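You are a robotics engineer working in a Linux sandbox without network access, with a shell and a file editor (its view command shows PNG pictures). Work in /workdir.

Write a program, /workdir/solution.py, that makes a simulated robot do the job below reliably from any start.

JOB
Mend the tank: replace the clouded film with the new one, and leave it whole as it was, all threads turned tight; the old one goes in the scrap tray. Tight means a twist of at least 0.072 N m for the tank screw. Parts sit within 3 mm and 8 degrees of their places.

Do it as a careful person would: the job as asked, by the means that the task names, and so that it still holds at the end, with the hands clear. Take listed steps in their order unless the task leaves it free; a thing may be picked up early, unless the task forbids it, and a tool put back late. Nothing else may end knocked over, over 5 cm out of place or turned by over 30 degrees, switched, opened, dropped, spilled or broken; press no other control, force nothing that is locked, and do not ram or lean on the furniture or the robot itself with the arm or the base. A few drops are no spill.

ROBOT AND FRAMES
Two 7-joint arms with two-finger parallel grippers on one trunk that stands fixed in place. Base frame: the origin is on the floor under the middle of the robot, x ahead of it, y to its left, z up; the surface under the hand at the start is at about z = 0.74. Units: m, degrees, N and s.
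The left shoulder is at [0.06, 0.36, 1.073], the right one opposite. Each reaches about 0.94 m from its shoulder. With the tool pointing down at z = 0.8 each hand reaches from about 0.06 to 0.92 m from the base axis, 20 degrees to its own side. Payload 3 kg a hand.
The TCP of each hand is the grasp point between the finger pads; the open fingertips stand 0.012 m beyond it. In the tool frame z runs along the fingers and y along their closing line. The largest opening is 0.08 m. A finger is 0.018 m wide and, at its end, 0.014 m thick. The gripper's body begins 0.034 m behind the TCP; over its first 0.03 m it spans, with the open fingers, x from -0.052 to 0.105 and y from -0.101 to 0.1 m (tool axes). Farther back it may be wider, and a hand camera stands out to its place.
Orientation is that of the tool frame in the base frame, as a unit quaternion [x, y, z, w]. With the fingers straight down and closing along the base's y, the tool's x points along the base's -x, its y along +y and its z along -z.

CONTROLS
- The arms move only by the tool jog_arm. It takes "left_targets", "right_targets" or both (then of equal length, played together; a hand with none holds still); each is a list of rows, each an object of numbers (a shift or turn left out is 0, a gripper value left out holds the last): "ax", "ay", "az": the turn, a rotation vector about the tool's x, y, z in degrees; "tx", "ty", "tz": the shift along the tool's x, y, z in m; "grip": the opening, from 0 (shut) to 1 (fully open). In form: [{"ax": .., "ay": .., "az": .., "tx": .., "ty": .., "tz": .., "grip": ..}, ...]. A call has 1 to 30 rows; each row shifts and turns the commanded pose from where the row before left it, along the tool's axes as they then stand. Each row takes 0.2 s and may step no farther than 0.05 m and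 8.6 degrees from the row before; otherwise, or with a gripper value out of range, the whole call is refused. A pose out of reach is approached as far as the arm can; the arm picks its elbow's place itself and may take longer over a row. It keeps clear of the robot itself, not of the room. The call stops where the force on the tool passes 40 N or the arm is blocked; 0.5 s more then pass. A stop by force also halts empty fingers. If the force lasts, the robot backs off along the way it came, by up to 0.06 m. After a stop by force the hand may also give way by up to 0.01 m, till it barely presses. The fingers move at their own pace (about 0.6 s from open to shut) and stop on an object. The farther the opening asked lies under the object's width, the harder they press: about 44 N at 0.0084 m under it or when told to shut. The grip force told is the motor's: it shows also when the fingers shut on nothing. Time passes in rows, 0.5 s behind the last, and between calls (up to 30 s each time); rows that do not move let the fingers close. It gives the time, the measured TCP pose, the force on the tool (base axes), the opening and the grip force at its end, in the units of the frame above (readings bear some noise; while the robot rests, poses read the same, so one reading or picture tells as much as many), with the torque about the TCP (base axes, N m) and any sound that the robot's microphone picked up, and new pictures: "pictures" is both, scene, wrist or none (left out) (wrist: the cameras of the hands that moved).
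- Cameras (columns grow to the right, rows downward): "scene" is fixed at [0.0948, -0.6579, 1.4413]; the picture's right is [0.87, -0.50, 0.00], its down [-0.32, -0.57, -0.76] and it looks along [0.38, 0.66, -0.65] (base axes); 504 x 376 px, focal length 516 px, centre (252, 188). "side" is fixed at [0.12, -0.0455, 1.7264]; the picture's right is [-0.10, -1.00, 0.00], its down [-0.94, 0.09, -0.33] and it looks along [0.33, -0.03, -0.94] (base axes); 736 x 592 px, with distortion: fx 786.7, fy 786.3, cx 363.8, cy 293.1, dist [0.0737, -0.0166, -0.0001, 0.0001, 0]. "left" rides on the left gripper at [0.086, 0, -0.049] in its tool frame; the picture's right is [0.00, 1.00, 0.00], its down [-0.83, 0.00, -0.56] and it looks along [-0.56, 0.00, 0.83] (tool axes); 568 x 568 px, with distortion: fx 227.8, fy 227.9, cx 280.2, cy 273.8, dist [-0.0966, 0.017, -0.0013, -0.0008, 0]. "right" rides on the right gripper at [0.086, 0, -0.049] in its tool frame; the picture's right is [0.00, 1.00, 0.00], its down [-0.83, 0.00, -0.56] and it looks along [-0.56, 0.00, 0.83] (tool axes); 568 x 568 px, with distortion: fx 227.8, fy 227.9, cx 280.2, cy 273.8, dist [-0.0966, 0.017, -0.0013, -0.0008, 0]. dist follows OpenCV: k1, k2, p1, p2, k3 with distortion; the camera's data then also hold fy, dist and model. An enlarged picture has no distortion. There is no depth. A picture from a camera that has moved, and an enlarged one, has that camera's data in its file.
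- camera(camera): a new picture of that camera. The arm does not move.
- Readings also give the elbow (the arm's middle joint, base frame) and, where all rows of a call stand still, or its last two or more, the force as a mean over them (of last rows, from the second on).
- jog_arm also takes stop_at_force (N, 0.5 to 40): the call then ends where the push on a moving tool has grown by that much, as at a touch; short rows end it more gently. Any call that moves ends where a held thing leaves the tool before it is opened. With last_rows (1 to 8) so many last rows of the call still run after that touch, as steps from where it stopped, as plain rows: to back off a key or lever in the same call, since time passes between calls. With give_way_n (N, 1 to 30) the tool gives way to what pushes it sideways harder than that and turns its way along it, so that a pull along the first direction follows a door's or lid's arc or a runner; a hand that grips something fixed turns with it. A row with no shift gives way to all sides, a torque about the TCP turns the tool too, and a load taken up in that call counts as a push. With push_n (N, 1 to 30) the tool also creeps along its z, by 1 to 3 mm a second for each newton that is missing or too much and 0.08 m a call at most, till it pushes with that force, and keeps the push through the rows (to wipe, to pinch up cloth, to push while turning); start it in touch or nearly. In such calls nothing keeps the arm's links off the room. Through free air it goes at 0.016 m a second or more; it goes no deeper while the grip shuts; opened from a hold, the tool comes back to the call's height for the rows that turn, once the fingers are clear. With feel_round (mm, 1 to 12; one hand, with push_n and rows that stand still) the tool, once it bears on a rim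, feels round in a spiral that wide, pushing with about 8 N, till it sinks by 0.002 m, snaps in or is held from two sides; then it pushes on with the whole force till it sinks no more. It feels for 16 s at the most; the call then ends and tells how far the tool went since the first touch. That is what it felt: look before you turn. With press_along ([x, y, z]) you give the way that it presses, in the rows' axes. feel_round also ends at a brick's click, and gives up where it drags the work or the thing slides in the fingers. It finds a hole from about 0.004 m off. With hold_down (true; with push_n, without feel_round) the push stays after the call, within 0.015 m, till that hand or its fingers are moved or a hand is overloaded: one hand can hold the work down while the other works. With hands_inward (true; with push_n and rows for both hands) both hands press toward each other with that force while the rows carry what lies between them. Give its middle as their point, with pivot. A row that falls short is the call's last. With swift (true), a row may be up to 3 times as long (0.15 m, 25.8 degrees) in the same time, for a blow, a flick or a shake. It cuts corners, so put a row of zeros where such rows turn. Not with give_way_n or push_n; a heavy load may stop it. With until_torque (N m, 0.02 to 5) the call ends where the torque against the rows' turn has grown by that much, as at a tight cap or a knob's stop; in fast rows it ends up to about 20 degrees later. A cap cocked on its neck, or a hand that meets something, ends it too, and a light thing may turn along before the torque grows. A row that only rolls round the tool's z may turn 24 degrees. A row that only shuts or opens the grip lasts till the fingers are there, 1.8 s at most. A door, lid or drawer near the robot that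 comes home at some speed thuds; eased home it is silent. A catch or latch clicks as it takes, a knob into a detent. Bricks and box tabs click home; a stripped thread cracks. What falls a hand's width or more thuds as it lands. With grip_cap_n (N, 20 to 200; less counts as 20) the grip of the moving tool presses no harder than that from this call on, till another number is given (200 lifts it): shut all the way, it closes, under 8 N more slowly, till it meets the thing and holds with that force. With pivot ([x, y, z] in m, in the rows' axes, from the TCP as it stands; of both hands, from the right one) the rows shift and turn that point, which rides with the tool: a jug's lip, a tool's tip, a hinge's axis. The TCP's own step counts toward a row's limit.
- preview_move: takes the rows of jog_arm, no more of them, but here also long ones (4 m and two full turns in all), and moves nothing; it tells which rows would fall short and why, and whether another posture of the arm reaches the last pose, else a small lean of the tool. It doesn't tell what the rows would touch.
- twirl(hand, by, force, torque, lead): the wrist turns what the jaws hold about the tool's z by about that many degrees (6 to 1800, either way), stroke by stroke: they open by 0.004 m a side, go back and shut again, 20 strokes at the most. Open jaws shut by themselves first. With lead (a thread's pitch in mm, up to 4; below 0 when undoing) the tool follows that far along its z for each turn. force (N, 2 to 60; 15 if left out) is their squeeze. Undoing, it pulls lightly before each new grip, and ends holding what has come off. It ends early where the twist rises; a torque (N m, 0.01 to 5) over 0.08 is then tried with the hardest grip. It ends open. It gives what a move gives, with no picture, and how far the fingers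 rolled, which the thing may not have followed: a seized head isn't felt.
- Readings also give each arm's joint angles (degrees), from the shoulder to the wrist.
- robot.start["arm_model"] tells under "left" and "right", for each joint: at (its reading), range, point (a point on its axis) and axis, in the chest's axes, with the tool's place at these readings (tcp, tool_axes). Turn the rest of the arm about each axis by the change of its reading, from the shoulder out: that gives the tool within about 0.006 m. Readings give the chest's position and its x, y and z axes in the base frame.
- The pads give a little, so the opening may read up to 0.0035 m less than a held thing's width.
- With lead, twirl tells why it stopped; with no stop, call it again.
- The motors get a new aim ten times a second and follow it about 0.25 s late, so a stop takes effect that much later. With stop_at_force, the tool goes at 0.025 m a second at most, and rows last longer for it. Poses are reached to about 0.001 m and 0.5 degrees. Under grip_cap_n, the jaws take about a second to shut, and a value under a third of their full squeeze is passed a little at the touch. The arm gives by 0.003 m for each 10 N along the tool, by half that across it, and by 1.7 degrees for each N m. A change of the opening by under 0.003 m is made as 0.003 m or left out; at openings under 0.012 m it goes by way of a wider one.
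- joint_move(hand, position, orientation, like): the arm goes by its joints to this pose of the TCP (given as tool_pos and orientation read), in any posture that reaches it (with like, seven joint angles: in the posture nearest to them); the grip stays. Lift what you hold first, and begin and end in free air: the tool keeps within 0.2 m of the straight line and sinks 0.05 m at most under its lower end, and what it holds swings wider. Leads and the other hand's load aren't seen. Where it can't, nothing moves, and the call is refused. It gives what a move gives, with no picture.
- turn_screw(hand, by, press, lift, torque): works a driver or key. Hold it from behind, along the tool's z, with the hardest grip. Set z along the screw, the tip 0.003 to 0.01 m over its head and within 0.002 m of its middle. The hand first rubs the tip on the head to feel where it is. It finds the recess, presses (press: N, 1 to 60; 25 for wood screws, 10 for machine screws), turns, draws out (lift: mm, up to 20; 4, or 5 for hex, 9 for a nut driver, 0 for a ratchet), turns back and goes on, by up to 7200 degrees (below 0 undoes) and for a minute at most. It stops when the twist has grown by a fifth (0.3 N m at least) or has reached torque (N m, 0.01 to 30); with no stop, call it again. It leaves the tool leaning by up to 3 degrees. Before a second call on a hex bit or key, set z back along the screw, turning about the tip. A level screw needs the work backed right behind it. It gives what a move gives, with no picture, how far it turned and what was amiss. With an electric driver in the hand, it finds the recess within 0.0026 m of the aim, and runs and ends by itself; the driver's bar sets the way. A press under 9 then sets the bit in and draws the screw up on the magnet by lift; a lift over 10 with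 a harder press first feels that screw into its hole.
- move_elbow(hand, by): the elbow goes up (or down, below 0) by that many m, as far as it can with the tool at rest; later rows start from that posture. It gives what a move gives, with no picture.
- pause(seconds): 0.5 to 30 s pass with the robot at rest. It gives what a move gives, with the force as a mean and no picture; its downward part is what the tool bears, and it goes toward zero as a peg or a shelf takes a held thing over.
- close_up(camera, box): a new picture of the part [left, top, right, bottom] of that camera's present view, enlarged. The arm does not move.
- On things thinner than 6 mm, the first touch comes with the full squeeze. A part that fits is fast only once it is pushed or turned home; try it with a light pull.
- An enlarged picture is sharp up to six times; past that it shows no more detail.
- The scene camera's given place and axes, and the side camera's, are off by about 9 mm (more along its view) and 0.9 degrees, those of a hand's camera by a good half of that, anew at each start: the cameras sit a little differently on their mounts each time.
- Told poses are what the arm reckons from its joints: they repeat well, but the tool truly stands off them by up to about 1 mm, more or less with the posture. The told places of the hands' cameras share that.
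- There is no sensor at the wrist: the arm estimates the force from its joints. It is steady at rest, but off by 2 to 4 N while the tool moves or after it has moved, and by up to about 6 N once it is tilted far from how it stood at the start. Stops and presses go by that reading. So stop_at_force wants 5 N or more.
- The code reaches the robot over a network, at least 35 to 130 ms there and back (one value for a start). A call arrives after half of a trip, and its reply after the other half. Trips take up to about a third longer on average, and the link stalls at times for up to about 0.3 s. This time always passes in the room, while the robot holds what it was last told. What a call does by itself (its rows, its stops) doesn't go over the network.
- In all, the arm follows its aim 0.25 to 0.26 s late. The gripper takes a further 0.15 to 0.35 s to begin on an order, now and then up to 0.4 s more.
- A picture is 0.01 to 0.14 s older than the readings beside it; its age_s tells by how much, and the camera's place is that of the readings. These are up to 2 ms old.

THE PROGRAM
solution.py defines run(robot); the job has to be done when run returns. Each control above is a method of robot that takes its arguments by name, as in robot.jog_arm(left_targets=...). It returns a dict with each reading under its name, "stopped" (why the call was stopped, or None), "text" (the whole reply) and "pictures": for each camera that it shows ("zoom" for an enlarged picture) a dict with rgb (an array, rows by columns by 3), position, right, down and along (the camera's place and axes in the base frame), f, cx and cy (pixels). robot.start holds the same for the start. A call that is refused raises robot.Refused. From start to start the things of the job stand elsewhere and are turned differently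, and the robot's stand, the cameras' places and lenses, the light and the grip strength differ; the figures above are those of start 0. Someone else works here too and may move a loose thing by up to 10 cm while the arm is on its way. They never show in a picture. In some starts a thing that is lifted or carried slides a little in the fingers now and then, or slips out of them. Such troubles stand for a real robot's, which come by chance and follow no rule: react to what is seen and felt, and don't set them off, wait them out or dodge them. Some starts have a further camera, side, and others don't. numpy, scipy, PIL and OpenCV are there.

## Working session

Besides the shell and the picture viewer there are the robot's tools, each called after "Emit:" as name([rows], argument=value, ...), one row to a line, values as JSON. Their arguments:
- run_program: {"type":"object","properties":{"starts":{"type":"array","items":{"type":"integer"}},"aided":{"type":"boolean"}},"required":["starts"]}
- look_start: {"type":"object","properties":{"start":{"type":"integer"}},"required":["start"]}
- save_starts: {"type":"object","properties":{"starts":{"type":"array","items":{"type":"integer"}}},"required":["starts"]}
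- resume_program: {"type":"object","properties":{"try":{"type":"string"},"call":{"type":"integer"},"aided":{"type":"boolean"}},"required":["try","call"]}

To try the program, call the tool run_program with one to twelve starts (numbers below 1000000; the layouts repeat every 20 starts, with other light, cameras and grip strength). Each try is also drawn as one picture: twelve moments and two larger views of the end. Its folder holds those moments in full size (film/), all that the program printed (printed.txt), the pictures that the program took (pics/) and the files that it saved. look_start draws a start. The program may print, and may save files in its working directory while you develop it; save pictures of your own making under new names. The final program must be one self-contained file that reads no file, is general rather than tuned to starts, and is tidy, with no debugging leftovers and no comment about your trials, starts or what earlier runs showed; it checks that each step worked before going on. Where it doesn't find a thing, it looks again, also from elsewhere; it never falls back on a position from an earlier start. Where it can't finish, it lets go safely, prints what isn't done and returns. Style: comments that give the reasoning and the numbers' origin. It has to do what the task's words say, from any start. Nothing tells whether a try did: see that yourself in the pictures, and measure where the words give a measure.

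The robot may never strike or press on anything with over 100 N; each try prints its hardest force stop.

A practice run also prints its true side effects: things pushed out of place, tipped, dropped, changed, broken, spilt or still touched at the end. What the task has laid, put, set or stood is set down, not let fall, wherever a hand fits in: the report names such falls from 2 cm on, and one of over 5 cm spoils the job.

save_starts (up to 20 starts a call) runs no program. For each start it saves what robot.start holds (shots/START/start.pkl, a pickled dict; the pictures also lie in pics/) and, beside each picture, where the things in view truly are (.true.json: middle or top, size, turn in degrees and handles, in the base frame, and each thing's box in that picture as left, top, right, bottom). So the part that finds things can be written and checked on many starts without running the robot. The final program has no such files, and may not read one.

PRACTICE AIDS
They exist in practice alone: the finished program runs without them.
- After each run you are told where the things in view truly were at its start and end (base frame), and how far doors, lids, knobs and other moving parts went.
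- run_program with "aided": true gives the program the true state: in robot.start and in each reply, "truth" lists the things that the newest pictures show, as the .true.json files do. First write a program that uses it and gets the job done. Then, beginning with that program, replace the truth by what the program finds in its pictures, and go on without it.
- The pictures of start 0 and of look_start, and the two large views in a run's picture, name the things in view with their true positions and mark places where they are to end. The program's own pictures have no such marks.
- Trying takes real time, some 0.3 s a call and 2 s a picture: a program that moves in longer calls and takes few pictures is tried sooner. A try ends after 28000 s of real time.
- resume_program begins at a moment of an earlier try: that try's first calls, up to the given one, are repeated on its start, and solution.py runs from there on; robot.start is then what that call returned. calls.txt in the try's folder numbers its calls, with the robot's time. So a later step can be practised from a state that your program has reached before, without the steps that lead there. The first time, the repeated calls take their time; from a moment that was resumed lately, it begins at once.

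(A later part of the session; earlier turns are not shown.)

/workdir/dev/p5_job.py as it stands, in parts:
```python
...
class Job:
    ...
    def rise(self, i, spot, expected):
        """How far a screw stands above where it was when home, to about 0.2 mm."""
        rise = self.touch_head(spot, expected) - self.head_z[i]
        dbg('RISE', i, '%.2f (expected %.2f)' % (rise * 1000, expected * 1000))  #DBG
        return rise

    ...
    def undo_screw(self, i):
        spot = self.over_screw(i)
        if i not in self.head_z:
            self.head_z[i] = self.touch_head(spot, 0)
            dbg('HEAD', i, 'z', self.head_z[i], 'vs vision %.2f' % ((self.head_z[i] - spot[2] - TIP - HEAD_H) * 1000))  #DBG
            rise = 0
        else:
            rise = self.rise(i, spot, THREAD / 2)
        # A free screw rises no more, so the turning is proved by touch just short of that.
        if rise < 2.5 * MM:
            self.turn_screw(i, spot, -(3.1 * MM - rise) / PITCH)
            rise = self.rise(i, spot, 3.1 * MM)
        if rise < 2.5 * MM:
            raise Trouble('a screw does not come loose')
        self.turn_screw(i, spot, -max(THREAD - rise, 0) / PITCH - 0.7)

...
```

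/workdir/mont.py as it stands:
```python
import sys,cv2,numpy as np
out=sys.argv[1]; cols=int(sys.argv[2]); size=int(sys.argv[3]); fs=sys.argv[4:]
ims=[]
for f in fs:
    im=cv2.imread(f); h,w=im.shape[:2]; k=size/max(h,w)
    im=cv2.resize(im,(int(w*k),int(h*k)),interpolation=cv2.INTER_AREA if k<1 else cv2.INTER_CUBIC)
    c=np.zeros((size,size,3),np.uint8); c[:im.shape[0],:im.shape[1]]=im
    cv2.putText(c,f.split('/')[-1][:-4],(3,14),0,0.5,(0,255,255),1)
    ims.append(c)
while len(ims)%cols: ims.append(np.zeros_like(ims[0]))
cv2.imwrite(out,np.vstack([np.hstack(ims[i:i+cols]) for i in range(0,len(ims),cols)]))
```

Emit:
run_program(starts=[20,21,22,23,26,30,33,34,35,36,37,38], aided=true)

```text
start 20: the program ran to its end; ended at 984 s after 577 calls; force stops 0; side effects: none; picture: runs/037_start20/film.png
truly, at the start (base frame, m): film middle [0.438, 0.14, 0.765], turned 82.0 degrees; blue clamp ring middle [0.53, -0.075, 0.782], turned -90.0 degrees; tank screw middle [0.483, -0.025, 0.78], turned -90.0 degrees; tank screw middle [0.483, -0.125, 0.78], turned -90.0 degrees; tank screw middle [0.577, -0.025, 0.78], turned -90.0 degrees; tank screw middle [0.577, -0.125, 0.78], turned -90.0 degrees; clouded film middle [0.53, -0.075, 0.783], turned -90.0 degrees; scrap tray top [0.5, -0.305, 0.753], turned 90.0 degrees; scrap tray middle [0.5, -0.305, 0.76], turned -90.0 degrees; stubby screwdriver middle [0.335, -0.242, 0.797], turned 95.0 degrees; resin tank leaflet middle [0.747, -0.097, 0.873], turned -92.0 degrees; resin tank body middle [0.53, -0.075, 0.769], turned -90.0 degrees; resin tank parts board middle [0.46, -0.075, 0.759], turned -90.0 degrees; teal work t-shirt middle [0.799, 0.315, 0.781], its own corners (two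 of the hem, then the upper outer ends) [[0.843, 0.451, 0.742], [0.817, 0.315, 0.741], [0.722, 0.401, 0.743], [0.878, 0.385, 0.741]], the middle of its top edge [0.79, 0.176, 0.749], 13% lying open; folded teal t-shirt middle [0.477, 0.441, 0.769], turned -89.0 degrees; folded teal t-shirt middle [0.494, 0.446, 0.749], turned -91.0 degrees
truly, at the end (base frame, m): film middle [0.53, -0.074, 0.783], turned -90.0 degrees; blue clamp ring middle [0.53, -0.074, 0.782], turned -90.0 degrees; tank screw middle [0.483, -0.024, 0.781], turned -155.0 degrees; tank screw middle [0.346, 0.089, 0.758], turned 117.0 degrees; tank screw middle [0.577, -0.024, 0.781], turned 100.0 degrees; tank screw middle [0.578, -0.124, 0.781], turned 55.0 degrees; clouded film middle [0.498, -0.306, 0.761], turned 0.0 degrees; scrap tray top [0.501, -0.305, 0.753], turned 90.0 degrees; folded teal t-shirt middle [0.477, 0.441, 0.769], turned -89.0 degrees; stubby screwdriver middle [0.335, -0.241, 0.797], turned 95.0 degrees; folded teal t-shirt middle [0.494, 0.446, 0.749], turned -91.0 degrees; scrap tray middle [0.501, -0.305, 0.76], turned -90.0 degrees
a screw is missing; trying again
a screw is missing; trying again
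a screw is missing; trying again
a screw is missing; trying again
a screw is missing; trying again
a screw is missing; trying again
Stopped: a screw is missing. Not done: drive the screws in, tighten the screws.

start 21: the program ran to its end; ended at 1278 s after 638 calls; force stops 0; side effects: none; picture: runs/037_start21/film.png
truly, at the start (base frame, m): film middle [0.547, 0.228, 0.765], turned -109.0 degrees; blue clamp ring middle [0.63, 0.025, 0.782], turned -90.0 degrees; tank screw middle [0.583, 0.075, 0.78], turned -90.0 degrees; tank screw middle [0.583, -0.025, 0.78], turned -90.0 degrees; tank screw middle [0.677, 0.075, 0.78], turned -90.0 degrees; tank screw middle [0.677, -0.025, 0.78], turned -90.0 degrees; clouded film middle [0.63, 0.025, 0.783], turned -90.0 degrees; scrap tray top [0.6, -0.205, 0.753], turned 90.0 degrees; stubby screwdriver middle [0.435, -0.142, 0.797], turned 95.0 degrees; scrap tray middle [0.6, -0.205, 0.76], turned -90.0 degrees; resin tank parts board middle [0.56, 0.025, 0.759], turned -90.0 degrees; resin tank body middle [0.63, 0.025, 0.769], turned -90.0 degrees; resin tank leaflet middle [0.861, -0.025, 0.873], turned -84.0 degrees
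truly, at the end (base frame, m): film middle [0.627, 0.033, 0.783], turned -90.0 degrees; blue clamp ring middle [0.628, 0.034, 0.782], turned -90.0 degrees; tank screw middle [0.58, 0.083, 0.78], turned -126.0 degrees; tank screw middle [0.581, -0.017, 0.78], turned -13.0 degrees; tank screw middle [0.674, 0.083, 0.78], turned 175.0 degrees; tank screw middle [0.675, -0.017, 0.78], turned -32.0 degrees; clouded film middle [0.599, -0.204, 0.761], turned -2.0 degrees; scrap tray top [0.595, -0.197, 0.753], turned 90.0 degrees; stubby screwdriver middle [0.433, -0.133, 0.797], turned 80.0 degrees; folded teal t-shirt middle [0.576, 0.541, 0.769], turned -89.0 degrees; folded teal t-shirt middle [0.593, 0.546, 0.749], turned -91.0 degrees; scrap tray middle [0.595, -0.197, 0.76], turned -90.0 degrees
the new film is no longer where it was; looking again
The tank is mended.

start 22: the program ran to its end; ended at 1391 s after 660 calls; force stops 0; side effects: none; picture: runs/037_start22/film.png
truly, at the start (base frame, m): film middle [0.421, 0.352, 0.766], turned 176.0 degrees; blue clamp ring middle [0.53, 0.125, 0.782], turned -90.0 degrees; tank screw middle [0.483, 0.175, 0.78], turned -90.0 degrees; tank screw middle [0.483, 0.075, 0.78], turned -90.0 degrees; tank screw middle [0.577, 0.175, 0.78], turned -90.0 degrees; tank screw middle [0.577, 0.075, 0.78], turned -90.0 degrees; clouded film middle [0.53, 0.125, 0.783], turned -90.0 degrees; scrap tray top [0.5, -0.105, 0.753], turned 90.0 degrees; resin tank leaflet middle [0.747, 0.05, 0.873], turned -91.0 degrees; folded teal t-shirt middle [0.477, 0.641, 0.769], turned -89.0 degrees; folded teal t-shirt middle [0.494, 0.646, 0.749], turned -91.0 degrees; scrap tray middle [0.5, -0.105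, 0.76], turned -90.0 degrees; resin tank body middle [0.53, 0.125, 0.769], turned -90.0 degrees; teal work t-shirt middle [0.799, 0.515, 0.781], its own corners (two of the hem, then the upper outer ends) [[0.843, 0.651, 0.742], [0.817, 0.515, 0.741], [0.722, 0.601, 0.743], [0.878, 0.585, 0.741]], the middle of its top edge [0.79, 0.376, 0.749], 13% lying open; stubby screwdriver middle [0.335, -0.042, 0.797], turned 95.0 degrees; resin tank parts board middle [0.46, 0.125, 0.759], turned -90.0 degrees
truly, at the end (base frame, m): film middle [0.529, 0.123, 0.783], turned 90.0 degrees; blue clamp ring middle [0.529, 0.123, 0.782], turned -90.0 degrees; tank screw middle [0.482, 0.173, 0.78], turned 90.0 degrees; tank screw middle [0.482, 0.073, 0.78], turned -53.0 degrees; tank screw middle [0.576, 0.173, 0.78], turned -96.0 degrees; tank screw middle [0.576, 0.073, 0.78], turned -111.0 degrees; clouded film middle [0.497, -0.106, 0.761], turned 0.0 degrees; scrap tray top [0.499, -0.107, 0.753], turned 90.0 degrees; folded teal t-shirt middle [0.477, 0.641, 0.769], turned -89.0 degrees; stubby screwdriver middle [0.334, -0.043, 0.797], turned 95.0 degrees; folded teal t-shirt middle [0.494, 0.646, 0.749], turned -91.0 degrees; scrap tray middle [0.499, -0.107, 0.76], turned -90.0 degrees
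a screw is not home; trying again
a screw is not home; trying again
a screw is not home; trying again
The tank is mended.

start 23: the program ran to its end; ended at 1315 s after 622 calls; force stops 0; side effects: none; picture: runs/037_start23/film.png
truly, at the start (base frame, m): film middle [0.497, 0.114, 0.766], turned -177.0 degrees; blue clamp ring middle [0.53, -0.075, 0.782], turned -90.0 degrees; tank screw middle [0.483, -0.025, 0.78], turned -90.0 degrees; tank screw middle [0.483, -0.125, 0.78], turned -90.0 degrees; tank screw middle [0.577, -0.025, 0.78], turned -90.0 degrees; tank screw middle [0.577, -0.125, 0.78], turned -90.0 degrees; clouded film middle [0.53, -0.075, 0.783], turned -90.0 degrees; scrap tray top [0.5, -0.305, 0.753], turned 90.0 degrees; scrap tray middle [0.5, -0.305, 0.76], turned -90.0 degrees; stubby screwdriver middle [0.335, -0.242, 0.797], turned 95.0 degrees; teal work t-shirt middle [0.799, 0.315, 0.781], its own corners (two of the hem, then the upper outer ends) [[0.843, 0.451, 0.742], [0.817, 0.315, 0.741], [0.722, 0.401, 0.743], [0.878, 0.385, 0.741]], the middle of its top edge [0.79, 0.176, 0.749], 13% lying open; resin tank body middle [0.53, -0.075, 0.769], turned -90.0 degrees; folded teal t-shirt middle [0.477, 0.441, 0.769], turned -89.0 degrees; resin tank leaflet middle [0.755, -0.067, 0.873], turned -91.0 degrees; resin tank parts board middle [0.46, -0.075, 0.759], turned -90.0 degrees; folded teal t-shirt middle [0.494, 0.446, 0.749], turned -91.0 degrees
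truly, at the end (base frame, m): film middle [0.523, -0.073, 0.783], turned 90.0 degrees; blue clamp ring middle [0.523, -0.073, 0.782], turned -90.0 degrees; tank screw middle [0.477, -0.024, 0.78], turned 154.0 degrees; tank screw middle [0.477, -0.124, 0.78], turned 33.0 degrees; tank screw middle [0.571, -0.023, 0.78], turned -92.0 degrees; tank screw middle [0.571, -0.123, 0.78], turned -57.0 degrees; clouded film middle [0.495, -0.304, 0.761], turned 0.0 degrees; scrap tray top [0.497, -0.303, 0.753], turned 90.0 degrees; folded teal t-shirt middle [0.477, 0.441, 0.769], turned -89.0 degrees; folded teal t-shirt middle [0.494, 0.446, 0.749], turned -91.0 degrees; stubby screwdriver middle [0.328, -0.239, 0.797], turned 82.0 degrees; scrap tray middle [0.497, -0.303, 0.76], turned -90.0 degrees
The tank is mended.

start 26: the program ran to its end; ended at 1236 s after 623 calls; force stops 2, the hardest at 40 N; side effects: none; picture: runs/037_start26/film.png
truly, at the start (base frame, m): film middle [0.542, 0.152, 0.763], turned 78.0 degrees; blue clamp ring middle [0.53, -0.075, 0.782], turned -90.0 degrees; tank screw middle [0.483, -0.025, 0.78], turned -90.0 degrees; tank screw middle [0.483, -0.125, 0.78], turned -90.0 degrees; tank screw middle [0.577, -0.025, 0.78], turned -90.0 degrees; tank screw middle [0.577, -0.125, 0.78], turned -90.0 degrees; clouded film middle [0.53, -0.075, 0.783], turned -90.0 degrees; scrap tray top [0.5, -0.305, 0.753], turned 90.0 degrees; stubby screwdriver middle [0.335, -0.242, 0.797], turned 95.0 degrees; scrap tray middle [0.5, -0.305, 0.76], turned -90.0 degrees; resin tank body middle [0.53, -0.075, 0.769], turned -90.0 degrees; resin tank leaflet middle [0.748, -0.049, 0.873], turned -93.0 degrees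; resin tank parts board middle [0.46, -0.075, 0.759], turned -90.0 degrees; teal work t-shirt middle [0.799, 0.316, 0.781], its own corners (two of the hem, then the upper outer ends) [[0.843, 0.451, 0.742], [0.817, 0.315, 0.741], [0.722, 0.401, 0.743], [0.877, 0.385, 0.741]], the middle of its top edge [0.79, 0.176, 0.749], 13% lying open
truly, at the end (base frame, m): film middle [0.529, -0.077, 0.783], turned 90.0 degrees; blue clamp ring middle [0.529, -0.077, 0.782], turned -90.0 degrees; tank screw middle [0.483, -0.027, 0.78], turned -115.0 degrees; tank screw middle [0.483, -0.127, 0.78], turned -73.0 degrees; tank screw middle [0.577, -0.027, 0.78], turned -86.0 degrees; tank screw middle [0.577, -0.127, 0.78], turned -110.0 degrees; clouded film middle [0.499, -0.306, 0.761], turned 0.0 degrees; scrap tray top [0.5, -0.306, 0.753], turned 90.0 degrees; folded teal t-shirt middle [0.476, 0.441, 0.769], turned -89.0 degrees; stubby screwdriver middle [0.335, -0.243, 0.797], turned 95.0 degrees; folded teal t-shirt middle [0.494, 0.446, 0.749], turned -91.0 degrees; scrap tray middle [0.5, -0.306, 0.76], turned -90.0 degrees
The tank is mended.

start 30: the program ran to its end; ended at 1233 s after 796 calls; force stops 0; side effects: none; picture: runs/037_start30/film.png
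truly, at the start (base frame, m): film middle [0.513, 0.386, 0.766], turned -170.0 degrees; blue clamp ring middle [0.53, 0.125, 0.782], turned -90.0 degrees; tank screw middle [0.483, 0.175, 0.78], turned -90.0 degrees; tank screw middle [0.483, 0.075, 0.78], turned -90.0 degrees; tank screw middle [0.577, 0.175, 0.78], turned -90.0 degrees; tank screw middle [0.577, 0.075, 0.78], turned -90.0 degrees; clouded film middle [0.53, 0.125, 0.783], turned -90.0 degrees; scrap tray top [0.5, -0.105, 0.753], turned 90.0 degrees; resin tank leaflet middle [0.754, 0.112, 0.873], turned -89.0 degrees; scrap tray middle [0.5, -0.105, 0.76], turned -90.0 degrees; resin tank body middle [0.53, 0.125, 0.769], turned -90.0 degrees; stubby screwdriver middle [0.335, -0.042, 0.797], turned 95.0 degrees; resin tank parts board middle [0.46, 0.125, 0.759], turned -90.0 degrees; folded teal t-shirt middle [0.477, 0.641, 0.769], turned -89.0 degrees; folded teal t-shirt middle [0.494, 0.646, 0.749], turned -91.0 degrees; teal work t-shirt middle [0.799, 0.515, 0.781], its own corners (two of the hem, then the upper outer ends) [[0.843, 0.651, 0.742], [0.817, 0.515, 0.741], [0.722, 0.601, 0.743], [0.878, 0.585, 0.741]], the middle of its top edge [0.79, 0.376, 0.749], 13% lying open
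truly, at the end (base frame, m): film middle [0.531, 0.124, 0.783], turned 90.0 degrees; blue clamp ring middle [0.53, 0.124, 0.782], turned -90.0 degrees; tank screw middle [0.483, 0.175, 0.784], turned -95.0 degrees; tank screw middle [0.483, 0.075, 0.784], turned -141.0 degrees; tank screw middle [0.348, 0.316, 0.762], turned -175.0 degrees; tank screw middle [0.577, 0.075, 0.784], turned -104.0 degrees; clouded film middle [0.499, -0.106, 0.761], turned 0.0 degrees; scrap tray top [0.5, -0.105, 0.753], turned 90.0 degrees; folded teal t-shirt middle [0.477, 0.641, 0.769], turned -89.0 degrees; stubby screwdriver middle [0.335, -0.042, 0.797], turned 95.0 degrees; folded teal t-shirt middle [0.494, 0.646, 0.749], turned -91.0 degrees; scrap tray middle [0.5, -0.105, 0.76], turned -90.0 degrees
a screw is no longer held by its head; trying again
a screw is nowhere in sight; trying again
Stopped: a screw is nowhere in sight. Not done: put the screws back, drive the screws in, tighten the screws.

start 33: the program ran to its end; ended at 1412 s after 648 calls; force stops 0; side effects: none; picture: runs/037_start33/film.png
truly, at the start (base frame, m): film middle [0.526, 0.358, 0.766], turned -167.0 degrees; blue clamp ring middle [0.58, 0.125, 0.782], turned -90.0 degrees; tank screw middle [0.533, 0.175, 0.78], turned -90.0 degrees; tank screw middle [0.533, 0.075, 0.78], turned -90.0 degrees; tank screw middle [0.627, 0.175, 0.78], turned -90.0 degrees; tank screw middle [0.627, 0.075, 0.78], turned -90.0 degrees; clouded film middle [0.58, 0.125, 0.783], turned -90.0 degrees; scrap tray top [0.55, -0.105, 0.753], turned 90.0 degrees; resin tank leaflet middle [0.808, 0.042, 0.873], turned -91.0 degrees; scrap tray middle [0.55, -0.105, 0.76], turned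 -90.0 degrees; resin tank parts board middle [0.51, 0.125, 0.759], turned -90.0 degrees; resin tank body middle [0.58, 0.125, 0.769], turned -90.0 degrees; stubby screwdriver middle [0.385, -0.042, 0.797], turned 95.0 degrees
truly, at the end (base frame, m): film middle [0.585, 0.125, 0.783], turned 90.0 degrees; blue clamp ring middle [0.585, 0.124, 0.782], turned -90.0 degrees; tank screw middle [0.538, 0.175, 0.78], turned -161.0 degrees; tank screw middle [0.537, 0.075, 0.78], turned -5.0 degrees; tank screw middle [0.632, 0.174, 0.78], turned 64.0 degrees; tank screw middle [0.631, 0.074, 0.78], turned 38.0 degrees; clouded film middle [0.551, -0.102, 0.761], turned 1.0 degrees; scrap tray top [0.554, -0.102, 0.753], turned 91.0 degrees; stubby screwdriver middle [0.388, -0.042, 0.797], turned 95.0 degrees; folded teal t-shirt middle [0.527, 0.641, 0.769], turned -89.0 degrees; folded teal t-shirt middle [0.544, 0.646, 0.749], turned -91.0 degrees; scrap tray middle [0.554, -0.102, 0.76], turned -89.0 degrees
a screw does not come loose; trying again
the clouded film slipped or was held back; looking again
The tank is mended.

start 34: the program ran to its end; ended at 1237 s after 609 calls; force stops 1, the hardest at 40 N; side effects: none; picture: runs/037_start34/film.png
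truly, at the start (base frame, m): film middle [0.528, 0.225, 0.766], turned 14.0 degrees; blue clamp ring middle [0.63, 0.025, 0.782], turned -90.0 degrees; tank screw middle [0.583, 0.075, 0.78], turned -90.0 degrees; tank screw middle [0.583, -0.025, 0.78], turned -90.0 degrees; tank screw middle [0.677, 0.075, 0.78], turned -90.0 degrees; tank screw middle [0.677, -0.025, 0.78], turned -90.0 degrees; clouded film middle [0.63, 0.025, 0.783], turned -90.0 degrees; scrap tray top [0.6, -0.205, 0.753], turned 90.0 degrees; stubby screwdriver middle [0.435, -0.142, 0.797], turned 95.0 degrees; resin tank parts board middle [0.56, 0.025, 0.759], turned -90.0 degrees; resin tank body middle [0.63, 0.025, 0.769], turned -90.0 degrees; scrap tray middle [0.6, -0.205, 0.76], turned -90.0 degrees; folded teal t-shirt middle [0.576, 0.541, 0.769], turned -89.0 degrees; folded teal t-shirt middle [0.593, 0.546, 0.749], turned -91.0 degrees; resin tank leaflet middle [0.845, 0.012, 0.873], turned -88.0 degrees
truly, at the end (base frame, m): film middle [0.633, 0.03, 0.783], turned -90.0 degrees; blue clamp ring middle [0.633, 0.03, 0.782], turned -90.0 degrees; tank screw middle [0.586, 0.079, 0.78], turned -28.0 degrees; tank screw middle [0.586, -0.021, 0.78], turned 13.0 degrees; tank screw middle [0.68, 0.08, 0.78], turned -120.0 degrees; tank screw middle [0.68, -0.02, 0.78], turned -165.0 degrees; clouded film middle [0.599, -0.203, 0.761], turned 0.0 degrees; scrap tray top [0.602, -0.201, 0.753], turned 90.0 degrees; stubby screwdriver middle [0.437, -0.138, 0.797], turned 95.0 degrees; folded teal t-shirt middle [0.576, 0.541, 0.769], turned -89.0 degrees; folded teal t-shirt middle [0.593, 0.546, 0.749], turned -91.0 degrees; scrap tray middle [0.602, -0.201, 0.76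], turned -90.0 degrees
The tank is mended.

start 35: the program ran to its end; ended at 1370 s after 649 calls; force stops 0; side effects: none; picture: runs/037_start35/film.png
truly, at the start (base frame, m): film middle [0.52, 0.17, 0.761], turned -92.0 degrees; blue clamp ring middle [0.53, -0.025, 0.782], turned -90.0 degrees; tank screw middle [0.483, 0.025, 0.78], turned -90.0 degrees; tank screw middle [0.483, -0.075, 0.78], turned -90.0 degrees; tank screw middle [0.577, 0.025, 0.78], turned -90.0 degrees; tank screw middle [0.577, -0.075, 0.78], turned -90.0 degrees; clouded film middle [0.53, -0.025, 0.783], turned -90.0 degrees; scrap tray top [0.5, -0.255, 0.753], turned 90.0 degrees; scrap tray middle [0.5, -0.255, 0.76], turned -90.0 degrees; resin tank leaflet middle [0.748, -0.001, 0.873], turned -88.0 degrees; resin tank body middle [0.53, -0.025, 0.769], turned -90.0 degrees; stubby screwdriver middle [0.335, -0.192, 0.797], turned 95.0 degrees; resin tank parts board middle [0.46, -0.025, 0.759], turned -90.0 degrees; teal work t-shirt middle [0.799, 0.365, 0.781], its own corners (two of the hem, then the upper outer ends) [[0.843, 0.501, 0.742], [0.817, 0.365, 0.741], [0.722, 0.451, 0.743], [0.878, 0.435, 0.741]], the middle of its top edge [0.79, 0.226, 0.749], 13% lying open; folded teal t-shirt middle [0.477, 0.491, 0.769], turned -89.0 degrees; folded teal t-shirt middle [0.494, 0.496, 0.749], turned -91.0 degrees
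truly, at the end (base frame, m): film middle [0.53, -0.026, 0.783], turned -90.0 degrees; blue clamp ring middle [0.53, -0.026, 0.782], turned -90.0 degrees; tank screw middle [0.483, 0.025, 0.78], turned -57.0 degrees; tank screw middle [0.483, -0.075, 0.78], turned -24.0 degrees; tank screw middle [0.577, 0.025, 0.78], turned -162.0 degrees; tank screw middle [0.577, -0.075, 0.78], turned -156.0 degrees; clouded film middle [0.498, -0.256, 0.761], turned 0.0 degrees; scrap tray top [0.5, -0.255, 0.753], turned 90.0 degrees; folded teal t-shirt middle [0.477, 0.491, 0.769], turned -89.0 degrees; stubby screwdriver middle [0.335, -0.192, 0.797], turned 95.0 degrees; folded teal t-shirt middle [0.494, 0.496, 0.749], turned -91.0 degrees; scrap tray middle [0.5, -0.255, 0.76], turned -90.0 degrees
a screw does not come loose; trying again
a screw does not come loose; trying again
The tank is mended.

start 36: the program ran to its end; ended at 1224 s after 602 calls; force stops 0; side effects: none; picture: runs/037_start36/film.png
truly, at the start (base frame, m): film middle [0.491, 0.134, 0.765], turned -44.0 degrees; blue clamp ring middle [0.58, -0.075, 0.782], turned -90.0 degrees; tank screw middle [0.533, -0.025, 0.78], turned -90.0 degrees; tank screw middle [0.533, -0.125, 0.78], turned -90.0 degrees; tank screw middle [0.627, -0.025, 0.78], turned -90.0 degrees; tank screw middle [0.627, -0.125, 0.78], turned -90.0 degrees; clouded film middle [0.58, -0.075, 0.783], turned -90.0 degrees; scrap tray top [0.55, -0.305, 0.753], turned 90.0 degrees; scrap tray middle [0.55, -0.305, 0.76], turned -90.0 degrees; stubby screwdriver middle [0.385, -0.242, 0.797], turned 95.0 degrees; resin tank body middle [0.58, -0.075, 0.769], turned -90.0 degrees; resin tank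 parts board middle [0.51, -0.075, 0.759], turned -90.0 degrees; resin tank leaflet middle [0.806, -0.083, 0.873], turned -94.0 degrees; teal work t-shirt middle [0.849, 0.315, 0.781], its own corners (two of the hem, then the upper outer ends) [[0.893, 0.451, 0.742], [0.867, 0.315, 0.741], [0.772, 0.401, 0.743], [0.928, 0.385, 0.741]], the middle of its top edge [0.84, 0.176, 0.749], 13% lying open; folded teal t-shirt middle [0.527, 0.441, 0.769], turned -89.0 degrees; folded teal t-shirt middle [0.544, 0.446, 0.749], turned -91.0 degrees
truly, at the end (base frame, m): film middle [0.574, -0.063, 0.783], turned -90.0 degrees; blue clamp ring middle [0.574, -0.063, 0.782], turned -90.0 degrees; tank screw middle [0.527, -0.014, 0.78], turned -19.0 degrees; tank screw middle [0.528, -0.114, 0.78], turned -62.0 degrees; tank screw middle [0.621, -0.013, 0.78], turned -168.0 degrees; tank screw middle [0.621, -0.113, 0.78], turned -114.0 degrees; clouded film middle [0.543, -0.296, 0.761], turned 1.0 degrees; scrap tray top [0.549, -0.295, 0.753], turned 89.0 degrees; folded teal t-shirt middle [0.527, 0.441, 0.769], turned -89.0 degrees; stubby screwdriver middle [0.381, -0.231, 0.797], turned 97.0 degrees; folded teal t-shirt middle [0.544, 0.446, 0.749], turned -91.0 degrees; scrap tray middle [0.549, -0.295, 0.76], turned -91.0 degrees
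The tank is mended.

start 37: the program ran to its end; ended at 1421 s after 677 calls; force stops 0; side effects: none; picture: runs/037_start37/film.png
truly, at the start (base frame, m): film middle [0.478, 0.198, 0.762], turned -93.0 degrees; blue clamp ring middle [0.53, -0.025, 0.782], turned -90.0 degrees; tank screw middle [0.483, 0.025, 0.78], turned -90.0 degrees; tank screw middle [0.483, -0.075, 0.78], turned -90.0 degrees; tank screw middle [0.577, 0.025, 0.78], turned -90.0 degrees; tank screw middle [0.577, -0.075, 0.78], turned -90.0 degrees; clouded film middle [0.53, -0.025, 0.783], turned -90.0 degrees; scrap tray top [0.5, -0.255, 0.753], turned 90.0 degrees; scrap tray middle [0.5, -0.255, 0.76], turned -90.0 degrees; teal work t-shirt middle [0.799, 0.366, 0.781], its own corners (two of the hem, then the upper outer ends) [[0.843, 0.501, 0.742], [0.817, 0.365, 0.741], [0.722, 0.451, 0.743], [0.877, 0.435, 0.741]], the middle of its top edge [0.79, 0.226, 0.749], 13% lying open; stubby screwdriver middle [0.335, -0.192, 0.797], turned 95.0 degrees; resin tank body middle [0.53, -0.025, 0.769], turned -90.0 degrees; resin tank leaflet middle [0.762, -0.016, 0.873], turned -91.0 degrees; resin tank parts board middle [0.46, -0.025, 0.759], turned -90.0 degrees; folded teal t-shirt middle [0.476, 0.491, 0.769], turned -89.0 degrees; folded teal t-shirt middle [0.493, 0.496, 0.749], turned -91.0 degrees
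truly, at the end (base frame, m): film middle [0.527, -0.029, 0.783], turned -90.0 degrees; blue clamp ring middle [0.527, -0.029, 0.782], turned -90.0 degrees; tank screw middle [0.48, 0.022, 0.78], turned -99.0 degrees; tank screw middle [0.48, -0.078, 0.78], turned -10.0 degrees; tank screw middle [0.574, 0.021, 0.78], turned -50.0 degrees; tank screw middle [0.574, -0.079, 0.78], turned -87.0 degrees; clouded film middle [0.495, -0.258, 0.761], turned 0.0 degrees; scrap tray top [0.497, -0.258, 0.753], turned 90.0 degrees; folded teal t-shirt middle [0.476, 0.491, 0.769], turned -89.0 degrees; stubby screwdriver middle [0.332, -0.194, 0.797], turned 95.0 degrees; folded teal t-shirt middle [0.493, 0.496, 0.749], turned -91.0 degrees; scrap tray middle [0.497, -0.258, 0.76], turned -90.0 degrees
a screw is no longer held by its head; trying again
a screw is not tight yet; trying again
The tank is mended.

start 38: the program ran to its end; ended at 1199 s after 599 calls; force stops 0; side effects: none; picture: runs/037_start38/film.png
truly, at the start (base frame, m): film middle [0.549, 0.224, 0.764], turned 107.0 degrees; blue clamp ring middle [0.53, 0.025, 0.782], turned -90.0 degrees; tank screw middle [0.483, 0.075, 0.78], turned -90.0 degrees; tank screw middle [0.483, -0.025, 0.78], turned -90.0 degrees; tank screw middle [0.577, 0.075, 0.78], turned -90.0 degrees; tank screw middle [0.577, -0.025, 0.78], turned -90.0 degrees; clouded film middle [0.53, 0.025, 0.783], turned -90.0 degrees; scrap tray top [0.5, -0.205, 0.753], turned 90.0 degrees; scrap tray middle [0.5, -0.205, 0.76], turned -90.0 degrees; stubby screwdriver middle [0.335, -0.142, 0.797], turned 95.0 degrees; teal work t-shirt middle [0.799, 0.416, 0.781], its own corners (two of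 the hem, then the upper outer ends) [[0.843, 0.551, 0.742], [0.817, 0.415, 0.741], [0.722, 0.501, 0.743], [0.877, 0.485, 0.741]], the middle of its top edge [0.79, 0.276, 0.749], 13% lying open; resin tank leaflet middle [0.759, 0.041, 0.873], turned -92.0 degrees; resin tank body middle [0.53, 0.025, 0.769], turned -90.0 degrees; folded teal t-shirt middle [0.476, 0.541, 0.769], turned -89.0 degrees; resin tank parts board middle [0.46, 0.025, 0.759], turned -90.0 degrees; folded teal t-shirt middle [0.493, 0.546, 0.749], turned -91.0 degrees
truly, at the end (base frame, m): film middle [0.529, 0.03, 0.783], turned 90.0 degrees; blue clamp ring middle [0.529, 0.03, 0.782], turned -90.0 degrees; tank screw middle [0.482, 0.08, 0.78], turned -127.0 degrees; tank screw middle [0.482, -0.02, 0.78], turned 22.0 degrees; tank screw middle [0.576, 0.08, 0.78], turned -117.0 degrees; tank screw middle [0.576, -0.02, 0.78], turned -26.0 degrees; clouded film middle [0.505, -0.206, 0.761], turned -3.0 degrees; scrap tray top [0.498, -0.206, 0.753], turned 92.0 degrees; folded teal t-shirt middle [0.476, 0.541, 0.769], turned -89.0 degrees; folded teal t-shirt middle [0.493, 0.546, 0.749], turned -91.0 degrees; stubby screwdriver middle [0.335, -0.138, 0.797], turned 95.0 degrees; scrap tray middle [0.498, -0.206, 0.76], turned -88.0 degrees
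The tank is mended.
```

```bash
cd /workdir; for s in 20 21 22 23 26 30 33 34 35 36 37 38; do echo -n "$s: "; grep HOLE runs/037_start$s/log.txt | awk '{printf "%s ", $5}' | cut -c1-330; echo; done
```

```text
20: 0.40 0.37 0.41 0.40 -0.05 0.41 0.35 -0.05 0.38 0.34 -0.05 0.41 0.35 -0.05 0.40 0.32 -0.02 0.35 0.37 0.13 -0.02 0.33 0.35 0.13 0.37 0.10 0.34 0.34 0.35 0.16 0.13 0.15 0.14 0.12 0.13 

21: 0.42 0.41 0.41 0.42 -0.05 0.42 0.35 -0.04 0.41 0.34 -0.05 0.41 0.34 -0.05 0.42 0.34 -0.03 0.34 0.32 -0.02 0.33 0.28 -0.03 0.34 0.29 -0.03 0.33 0.33 0.32 0.29 0.29 0.33 

22: 0.38 0.37 0.40 0.38 -0.05 0.38 0.35 -0.05 0.38 0.34 -0.05 0.39 0.34 -0.04 0.39 0.33 -0.04 0.35 0.37 0.09 0.35 0.34 -0.02 0.34 0.34 0.10 0.34 0.37 0.37 0.32 0.33 0.38 

23: 0.32 0.35 0.35 0.37 -0.06 0.36 0.31 -0.04 0.36 0.31 -0.05 0.37 0.29 -0.02 0.37 0.28 -0.03 0.32 0.33 0.08 0.33 0.32 -0.04 0.28 0.31 0.08 0.29 0.36 0.34 0.32 0.31 0.36 

26: 0.30 0.31 0.32 0.34 -0.06 0.36 0.29 -0.06 0.31 0.28 -0.06 0.34 0.28 -0.05 0.33 0.25 -0.04 0.30 0.31 0.09 0.28 0.25 -0.04 0.27 0.29 -0.03 0.25 0.33 0.31 0.27 0.29 0.33 

30: 0.37 0.37 0.40 0.39 -0.04 0.38 0.36 -0.04 0.36 0.36 -0.04 0.39 0.16 -0.04 0.40 0.35 -0.02 0.37 0.37 -0.02 0.35 0.33 -0.02 0.11 -0.01 0.34 0.38 

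33: 0.37 0.44 0.42 0.28 -0.04 0.37 0.35 -0.03 0.43 0.34 -0.04 0.43 0.35 -0.04 0.28 0.32 0.00 0.36 0.36 -0.02 0.35 0.32 -0.00 0.34 0.28 -0.01 0.32 0.37 0.35 0.32 0.30 0.37 

34: 0.42 0.41 0.41 0.42 -0.05 0.42 0.35 -0.05 0.42 0.36 -0.05 0.41 0.35 -0.05 0.43 0.35 -0.03 0.33 0.33 -0.04 0.36 0.30 -0.03 0.35 0.29 -0.02 0.35 0.34 0.32 0.32 0.29 0.36 

35: 0.37 0.40 0.41 0.37 -0.04 0.39 0.34 -0.04 0.39 0.35 -0.04 0.40 0.34 -0.05 0.39 0.33 -0.03 0.35 0.37 -0.01 0.35 0.33 -0.02 0.34 0.33 -0.02 0.34 0.36 0.36 0.32 0.34 0.35 

36: 0.28 0.37 0.40 0.31 -0.06 0.29 0.32 -0.06 0.36 0.32 -0.06 0.40 0.31 -0.05 0.30 0.28 -0.02 0.32 0.33 -0.03 0.30 0.29 -0.03 0.31 0.28 -0.02 0.29 0.33 0.33 0.30 0.29 0.34 

37: 0.39 0.38 0.40 0.36 -0.04 0.39 0.34 -0.05 0.38 0.34 -0.04 0.40 0.34 -0.05 0.36 0.35 -0.01 0.34 -0.02 0.30 0.37 -0.02 0.34 0.34 -0.01 0.33 0.33 -0.01 0.35 0.37 0.37 0.34 0.33 0.37 

38: 0.35 0.35 0.37 0.36 -0.05 0.36 0.35 -0.05 0.36 0.35 -0.05 0.39 0.35 -0.02 0.35 0.33 -0.02 0.35 0.35 -0.03 0.34 0.33 -0.02 0.34 0.31 -0.02 0.33 0.38 0.34 0.31 0.32 0.36 
```

```bash
cd /workdir && grep -E "HOLE score 0\.(0[5-9]|1)" runs/037_start*/log.txt | sed -E 's/ +/ /g; s/runs.037_start//; s/.log.txt//' | cut -c1-120; F=$(grep -E "HOLE score 0\.(0[5-9]|1)" runs/037_start*/log.txt | sed -E 's/log.txt:\[([0-9]+) .*/fit_\1_screw.jpg/' | awk 'NR<=3 || (NR>=10 && NR<=11) || NR>=14'); python mont.py v/a.png 4 380 $F
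```

```text
20:[396 685] HOLE score 0.13 off [0.04 1.88 0.85] axis [ 0.08 -0.14 -0.99]
20:[427 718] HOLE score 0.13 off [-0.07 3.09 2.24] axis [ 0.15 -0.03 -0.99]
20:[448 772] HOLE score 0.10 off [-0.5 3.69 2.96] axis [-0.04 -0.12 -0.99]
20:[502 910] HOLE score 0.16 off [-0.43 2.87 2.22] axis [-0.05 -0.01 -1. ]
20:[515 922] HOLE score 0.13 off [-0.13 2.71 2.14] axis [ 0.13 -0.14 -0.98]
20:[528 934] HOLE score 0.15 off [-0.13 2.43 1.66] axis [ 0.04 -0.04 -1. ]
20:[541 946] HOLE score 0.14 off [-0.38 3.15 2.45] axis [-0.04 -0.05 -1. ]
20:[554 958] HOLE score 0.12 off [-0.07 3.25 2.56] axis [ 0.25 -0.06 -0.97]
20:[567 970] HOLE score 0.13 off [0. 1.92 1.11] axis [ 0.14 -0.16 -0.98]
22:[398 726] HOLE score 0.09 off [-0.27 3.14 2.18] axis [ 0.01 -0.23 -0.97]
22:[450 787] HOLE score 0.10 off [0.14 3.46 2.75] axis [ 0.22 -0.21 -0.95]
23:[395 713] HOLE score 0.08 off [-0.64 2.01 1.55] axis [ 0.16 -0.26 -0.95]
23:[451 782] HOLE score 0.08 off [-0.51 4.77 4.17] axis [ 0.14 -0.11 -0.98]
26:[410 714] HOLE score 0.09 off [-0.12 3.15 2.24] axis [ 0.2 -0.25 -0.95]
30:[314 615] HOLE score 0.16 off [-0.02 2.17 4.21] axis [-0.1 -0.1 -0.99]
30:[431 756] HOLE score 0.11 off [-0.06 1.76 6.9 ] axis [-0.29 0.12 -0.95]
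```

View /workdir/v/a.png

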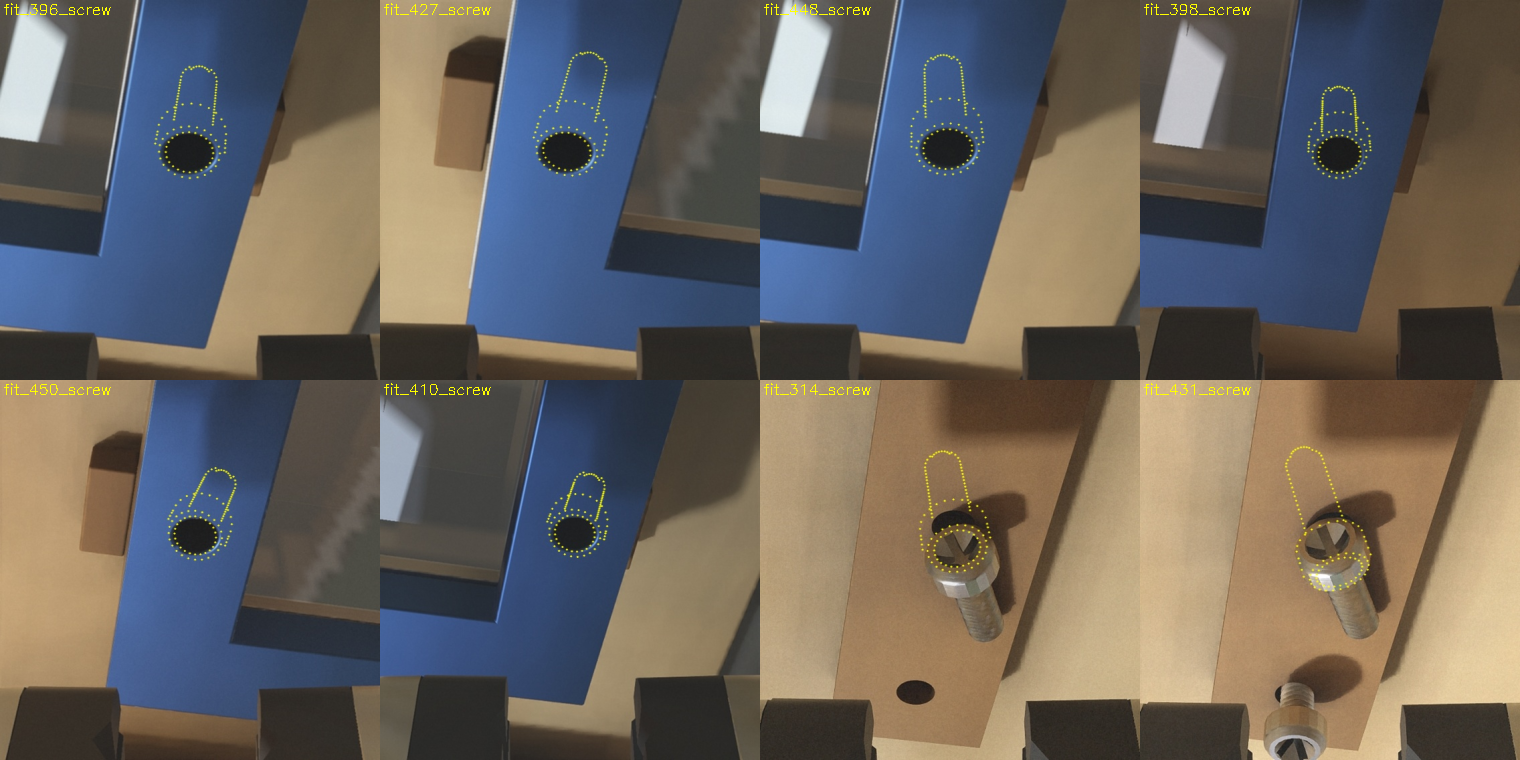

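```bash
cd /workdir && ./T 037_start30 292 316 170
```

```text
[292 593] l 3 at [344. 321.9 801.1] yaw -80 err [-1.14 -0.53 -0.4 -0.31 -0.19 -0.02] F [0.7 -0.1 2.] open 15.0/0 
[296 595] HOLE score -0.04 off [-0.64 1.65 5.8] axis [-0.11 -0.03 -0.99]
[297 598] l 7 at [431.1 154.3 799.3] yaw -80 err [-0.28 0.21 -0.06 0.07 0.09 -0.34] F [0.1 0. 3.2] open 15.0/0 
[301 600] HOLE score 0.39 off [-0.07 2.1 10.4] axis [-0.01 0.03 -1.]
[302 601] l 1 at [431.1 154.3 799.3] yaw -80 err [-0.2 0.15 -0.04 -0.04 0.14 -0.24] F [0. 0. 3.] open 15.0/0 
[303 602] l 1 at [431.4 155.3 787.2] yaw -80 err [-0.46 0.19 0.32 -0.01 0.16 -0.34] F [0.4 -0.1 2.1] open 15.0/0 
[304 604] l 7 {stop_at_force: 8} at [431.3 154.9 774.8] yaw -80 err [-0.56 -0.21 -0.08 -0.09 0.07 0.23] F [0.8 0.1 1.8] open 15.0/0 
[305 605] l 1 at [431.4 154.9 774.9] yaw -80 err [-0.46 -0.21 0.02 -0.09 0.07 0.23] F [0.9 0. 1.9] open 8.1/21 
[306 607] l 4 at [431.6 155.3 790.3] yaw -80 err [-0.26 0.19 0.42 -0.09 0.07 0.23] F [1. -0.6 2.3] open 8.1/20 
[307 609] l 10 at [345. 323.2 790.1] yaw -80 err [-0.12 0.84 0.42 -0.07 -0.09 0.14] F [0.8 -0.7 3.1] open 0.0/15 {stopped: stopped in row 10 (left hand): the held thing l
[307 609] PRINT a screw is no longer held by its head; trying again
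[308 610] l 1 at [345.2 323. 790.6] yaw -80 err [0.2 -0.2 0.5 0. 0. 0.] F [0.4 -0.8 3.2] open 15.0/0 
[309 611] l 1 at [345.1 322.6 830.4] yaw -80 err [0.1 -0.6 0.3 -0.09 0.07 -0.] F [0.6 -0.2 1.9] open 15.0/0 
[310 612] l 3 at [345. 322.2 801.] yaw -80 err [-0. 0.05 -0.38 -0.07 -0.09 0.14] F [0.6 -0.5 2.] open 15.0/0 
[312 614] truth [([0.349,0.315,0.762],-175.0,81)]
[314 615] HOLE score 0.16 off [-0.02 2.17 4.21] axis [-0.1 -0.1 -0.99]
[315 616] l 3 at [344.3 288.5 801.3] yaw -80 err [-0.84 0.26 -0.15 -0.07 -0.09 0.14] F [0. 0.2 1.] open 15.0/0 
```

```bash
cd /workdir && for s in 22 33 35 37; do echo "== $s"; grep -E "RISE|HEAD|TORQUE|PRINT|STEP" runs/037_start$s/log.txt | sed -E 's/ +/ /g; s/\(expected/(/; s/vs vision/v/' | cut -c1-110 | awk '{printf "%s | ", $0} END {print ""}' | sed -E 's/\[([0-9]+) [0-9]+\]/\1/g'; done
```

```text
== 22
0 STEP find the tank | 44 STEP undo the screws | 49 HEAD 0 z 0.8017 v -1.00 | 59 RISE 0 3.40 ( 3.10) | 67 HEAD 1 z 0.8019 v -0.72 | 77 RISE 1 3.10 ( 3.10) | 85 HEAD 2 z 0.802 v -0.51 | 95 RISE 2 3.00 ( 3.10) | 104 HEAD 3 z 0.8018 v -0.64 | 114 RISE 3 2.90 ( 3.10) | 118 STEP take the clamp ring off | 160 STEP put the clouded film in the tray | 193 STEP fit the new film | 224 STEP take the screws out of the ring | 343 STEP put the clamp ring back | 367 STEP put the screws back | 471 STEP drive the screws in | 478 RISE 0 3.50 ( 3.40) | 487 RISE 0 1.00 ( 1.00) | 494 RISE 1 3.40 ( 3.40) | 503 RISE 1 1.00 ( 1.00) | 511 RISE 2 3.30 ( 3.40) | 520 RISE 2 0.90 ( 1.00) | 527 RISE 3 3.30 ( 3.40) | 536 RISE 3 1.00 ( 1.00) | 536 STEP tighten the screws | 542 RISE 0 1.00 ( 0.50) | 548 RISE 0 0.50 ( 0.00) | 548 PRINT a screw is not home; trying again | 555 RISE 0 0.40 ( 0.50) | 560 RISE 0 0.60 ( 0.00) | 560 PRINT a screw is not home; trying again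 | 567 RISE 0 0.50 ( 0.50) | 572 RISE 0 0.50 ( 0.00) | 572 PRINT a screw is not home; trying again | 579 RISE 0 0.40 ( 0.50) | 584 RISE 0 0.40 ( 0.00) | 586 TORQUE 0 the twist at the wrist rose to the torque asked for 2.0 squeeze 23.7 | 599 RISE 1 0.90 ( 0.50) | 605 RISE 1 0.40 ( 0.00) | 607 TORQUE 1 the twist at the wrist rose to the torque asked for 2.0 squeeze 23.6 | 620 RISE 2 0.70 ( 0.50) | 626 RISE 2 0.00 ( 0.00) | 628 TORQUE 2 the twist at the wrist rose to the torque asked for 39.0 squeeze 23.5 | 641 RISE 3 0.70 ( 0.50) | 647 RISE 3 0.40 ( 0.00) | 649 TORQUE 3 the twist at the wrist rose to the torque asked for 2.0 squeeze 23.7 | 657 PRINT The tank is mended. | 
== 33
0 STEP find the tank | 43 STEP undo the screws | 48 HEAD 0 z 0.8021 v 0.55 | 58 RISE 0 3.10 ( 3.10) | 66 HEAD 1 z 0.8024 v 0.81 | 76 RISE 1 2.70 ( 3.10) | 86 HEAD 2 z 0.802 v 0.67 | 96 RISE 2 2.20 ( 3.10) | 96 PRINT a screw does not come loose; trying again | 103 RISE 2 2.20 ( 1.70) | 109 RISE 2 3.40 ( 3.10) | 117 HEAD 3 z 0.8021 v 0.67 | 127 RISE 3 2.80 ( 3.10) | 131 STEP take the clamp ring off | 172 STEP put the clouded film in the tray | 186 PRINT the clouded film slipped or was held back; looking again | 227 STEP fit the new film | 258 STEP take the screws out of the ring | 368 STEP put the clamp ring back | 392 STEP put the screws back | 496 STEP drive the screws in | 503 RISE 0 3.20 ( 3.40) | 512 RISE 0 0.70 ( 1.00) | 519 RISE 1 2.90 ( 3.40) | 528 RISE 1 0.40 ( 1.00) | 535 RISE 2 3.20 ( 3.40) | 544 RISE 2 0.70 ( 1.00) | 552 RISE 3 3.10 ( 3.40) | 561 RISE 3 0.60 ( 1.00) | 561 STEP tighten the screws | 566 RISE 0 0.60 ( 0.50) | 572 RISE 0 0.00 ( 0.00) | 574 TORQUE 0 the twist at the wrist rose to the torque asked for 263.0 squeeze 22.2 | 587 RISE 1 0.70 ( 0.50) | 593 RISE 1 0.00 ( 0.00) | 595 TORQUE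 1 the twist at the wrist rose to the torque asked for 64.0 squeeze 22.0 | 608 RISE 2 1.00 ( 0.50) | 614 RISE 2 0.30 ( 0.00) | 616 TORQUE 2 the twist at the wrist rose to the torque asked for 2.0 squeeze 21.8 | 629 RISE 3 0.80 ( 0.50) | 635 RISE 3 0.10 ( 0.00) | 637 TORQUE 3 the twist at the wrist rose to the torque asked for 186.0 squeeze 22.2 | 645 PRINT The tank is mended. | 
== 35
0 STEP find the tank | 42 STEP undo the screws | 47 HEAD 0 z 0.8023 v 0.81 | 57 RISE 0 2.90 ( 3.10) | 66 HEAD 1 z 0.8022 v 0.98 | 76 RISE 1 2.80 ( 3.10) | 85 HEAD 2 z 0.8021 v 1.00 | 96 RISE 2 0.50 ( 3.10) | 96 PRINT a screw does not come loose; trying again | 103 RISE 2 0.70 ( 1.70) | 112 RISE 2 3.10 ( 3.10) | 120 HEAD 3 z 0.8024 v 1.88 | 130 RISE 3 2.30 ( 3.10) | 130 PRINT a screw does not come loose; trying again | 137 RISE 3 2.30 ( 1.70) | 142 RISE 3 3.00 ( 3.10) | 146 STEP take the clamp ring off | 187 STEP put the clouded film in the tray | 220 STEP fit the new film | 250 STEP take the screws out of the ring | 361 STEP put the clamp ring back | 386 STEP put the screws back | 498 STEP drive the screws in | 505 RISE 0 3.00 ( 3.40) | 514 RISE 0 0.70 ( 1.00) | 521 RISE 1 3.30 ( 3.40) | 530 RISE 1 0.60 ( 1.00) | 537 RISE 2 3.20 ( 3.40) | 546 RISE 2 0.70 ( 1.00) | 554 RISE 3 3.10 ( 3.40) | 563 RISE 3 0.40 ( 1.00) | 563 STEP tighten the screws | 568 RISE 0 0.60 ( 0.50) | 574 RISE 0 0.00 ( 0.00) | 576 TORQUE 0 the twist at the wrist rose to the torque asked for 195.0 squeeze 23.1 | 589 RISE 1 0.60 ( 0.50) | 595 RISE 1 -0.10 ( 0.00) | 597 TORQUE 1 the twist at the wrist rose to the torque asked for 2.0 squeeze 23.1 | 611 RISE 2 0.70 ( 0.50) | 617 RISE 2 0.10 ( 0.00) | 619 TORQUE 2 the twist at the wrist rose to the torque asked for 98.0 squeeze 22.7 | 632 RISE 3 0.40 ( 0.50) | 637 RISE 3 -0.20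 ( 0.00) | 639 TORQUE 3 the twist at the wrist rose to the torque asked for 2.0 squeeze 22.8 | 647 PRINT The tank is mended. | 
== 37
0 STEP find the tank | 42 STEP undo the screws | 47 HEAD 0 z 0.8022 v -0.18 | 57 RISE 0 3.00 ( 3.10) | 66 HEAD 1 z 0.8023 v 0.43 | 76 RISE 1 3.00 ( 3.10) | 85 HEAD 2 z 0.8024 v 0.20 | 95 RISE 2 2.90 ( 3.10) | 104 HEAD 3 z 0.8024 v 0.53 | 114 RISE 3 2.80 ( 3.10) | 118 STEP take the clamp ring off | 159 STEP put the clouded film in the tray | 195 STEP fit the new film | 225 STEP take the screws out of the ring | 352 STEP put the clamp ring back | 383 STEP put the screws back | 398 PRINT a screw is no longer held by its head; trying again | 505 STEP drive the screws in | 512 RISE 0 3.30 ( 3.40) | 521 RISE 0 0.70 ( 1.00) | 528 RISE 1 3.20 ( 3.40) | 537 RISE 1 0.60 ( 1.00) | 544 RISE 2 3.10 ( 3.40) | 553 RISE 2 0.60 ( 1.00) | 560 RISE 3 3.20 ( 3.40) | 569 RISE 3 0.60 ( 1.00) | 569 STEP tighten the screws | 575 RISE 0 0.60 ( 0.50) | 581 RISE 0 0.10 ( 0.00) | 583 TORQUE 0 the twist at the wrist rose to the torque asked for 42.0 squeeze 23.2 | 596 RISE 1 0.70 ( 0.50) | 602 RISE 1 0.10 ( 0.00) | 604 TORQUE 1 the twist at the wrist rose to the torque asked for 23.0 squeeze 23.3 | 617 RISE 2 0.50 ( 0.50) | 622 RISE 2 -0.30 ( 0.00) | 624 TORQUE 2 the twist at the wrist rose to the torque asked for 32.0 squeeze 23.3 | 637 RISE 3 0.60 ( 0.50) | 643 RISE 3 -0.10 ( 0.00) | 645 TORQUE 3 None 360.0 squeeze 23.4 | 653 PRINT a screw is not tight yet; trying again | 660 RISE 3 0.00 ( 0.50) | 664 RISE 3 -0.10 ( 0.00) | 666 TORQUE 3 the twist at the wrist rose to the torque asked for 102.0 squeeze 23.2 | 674 PRINT The tank is mended. | 
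```

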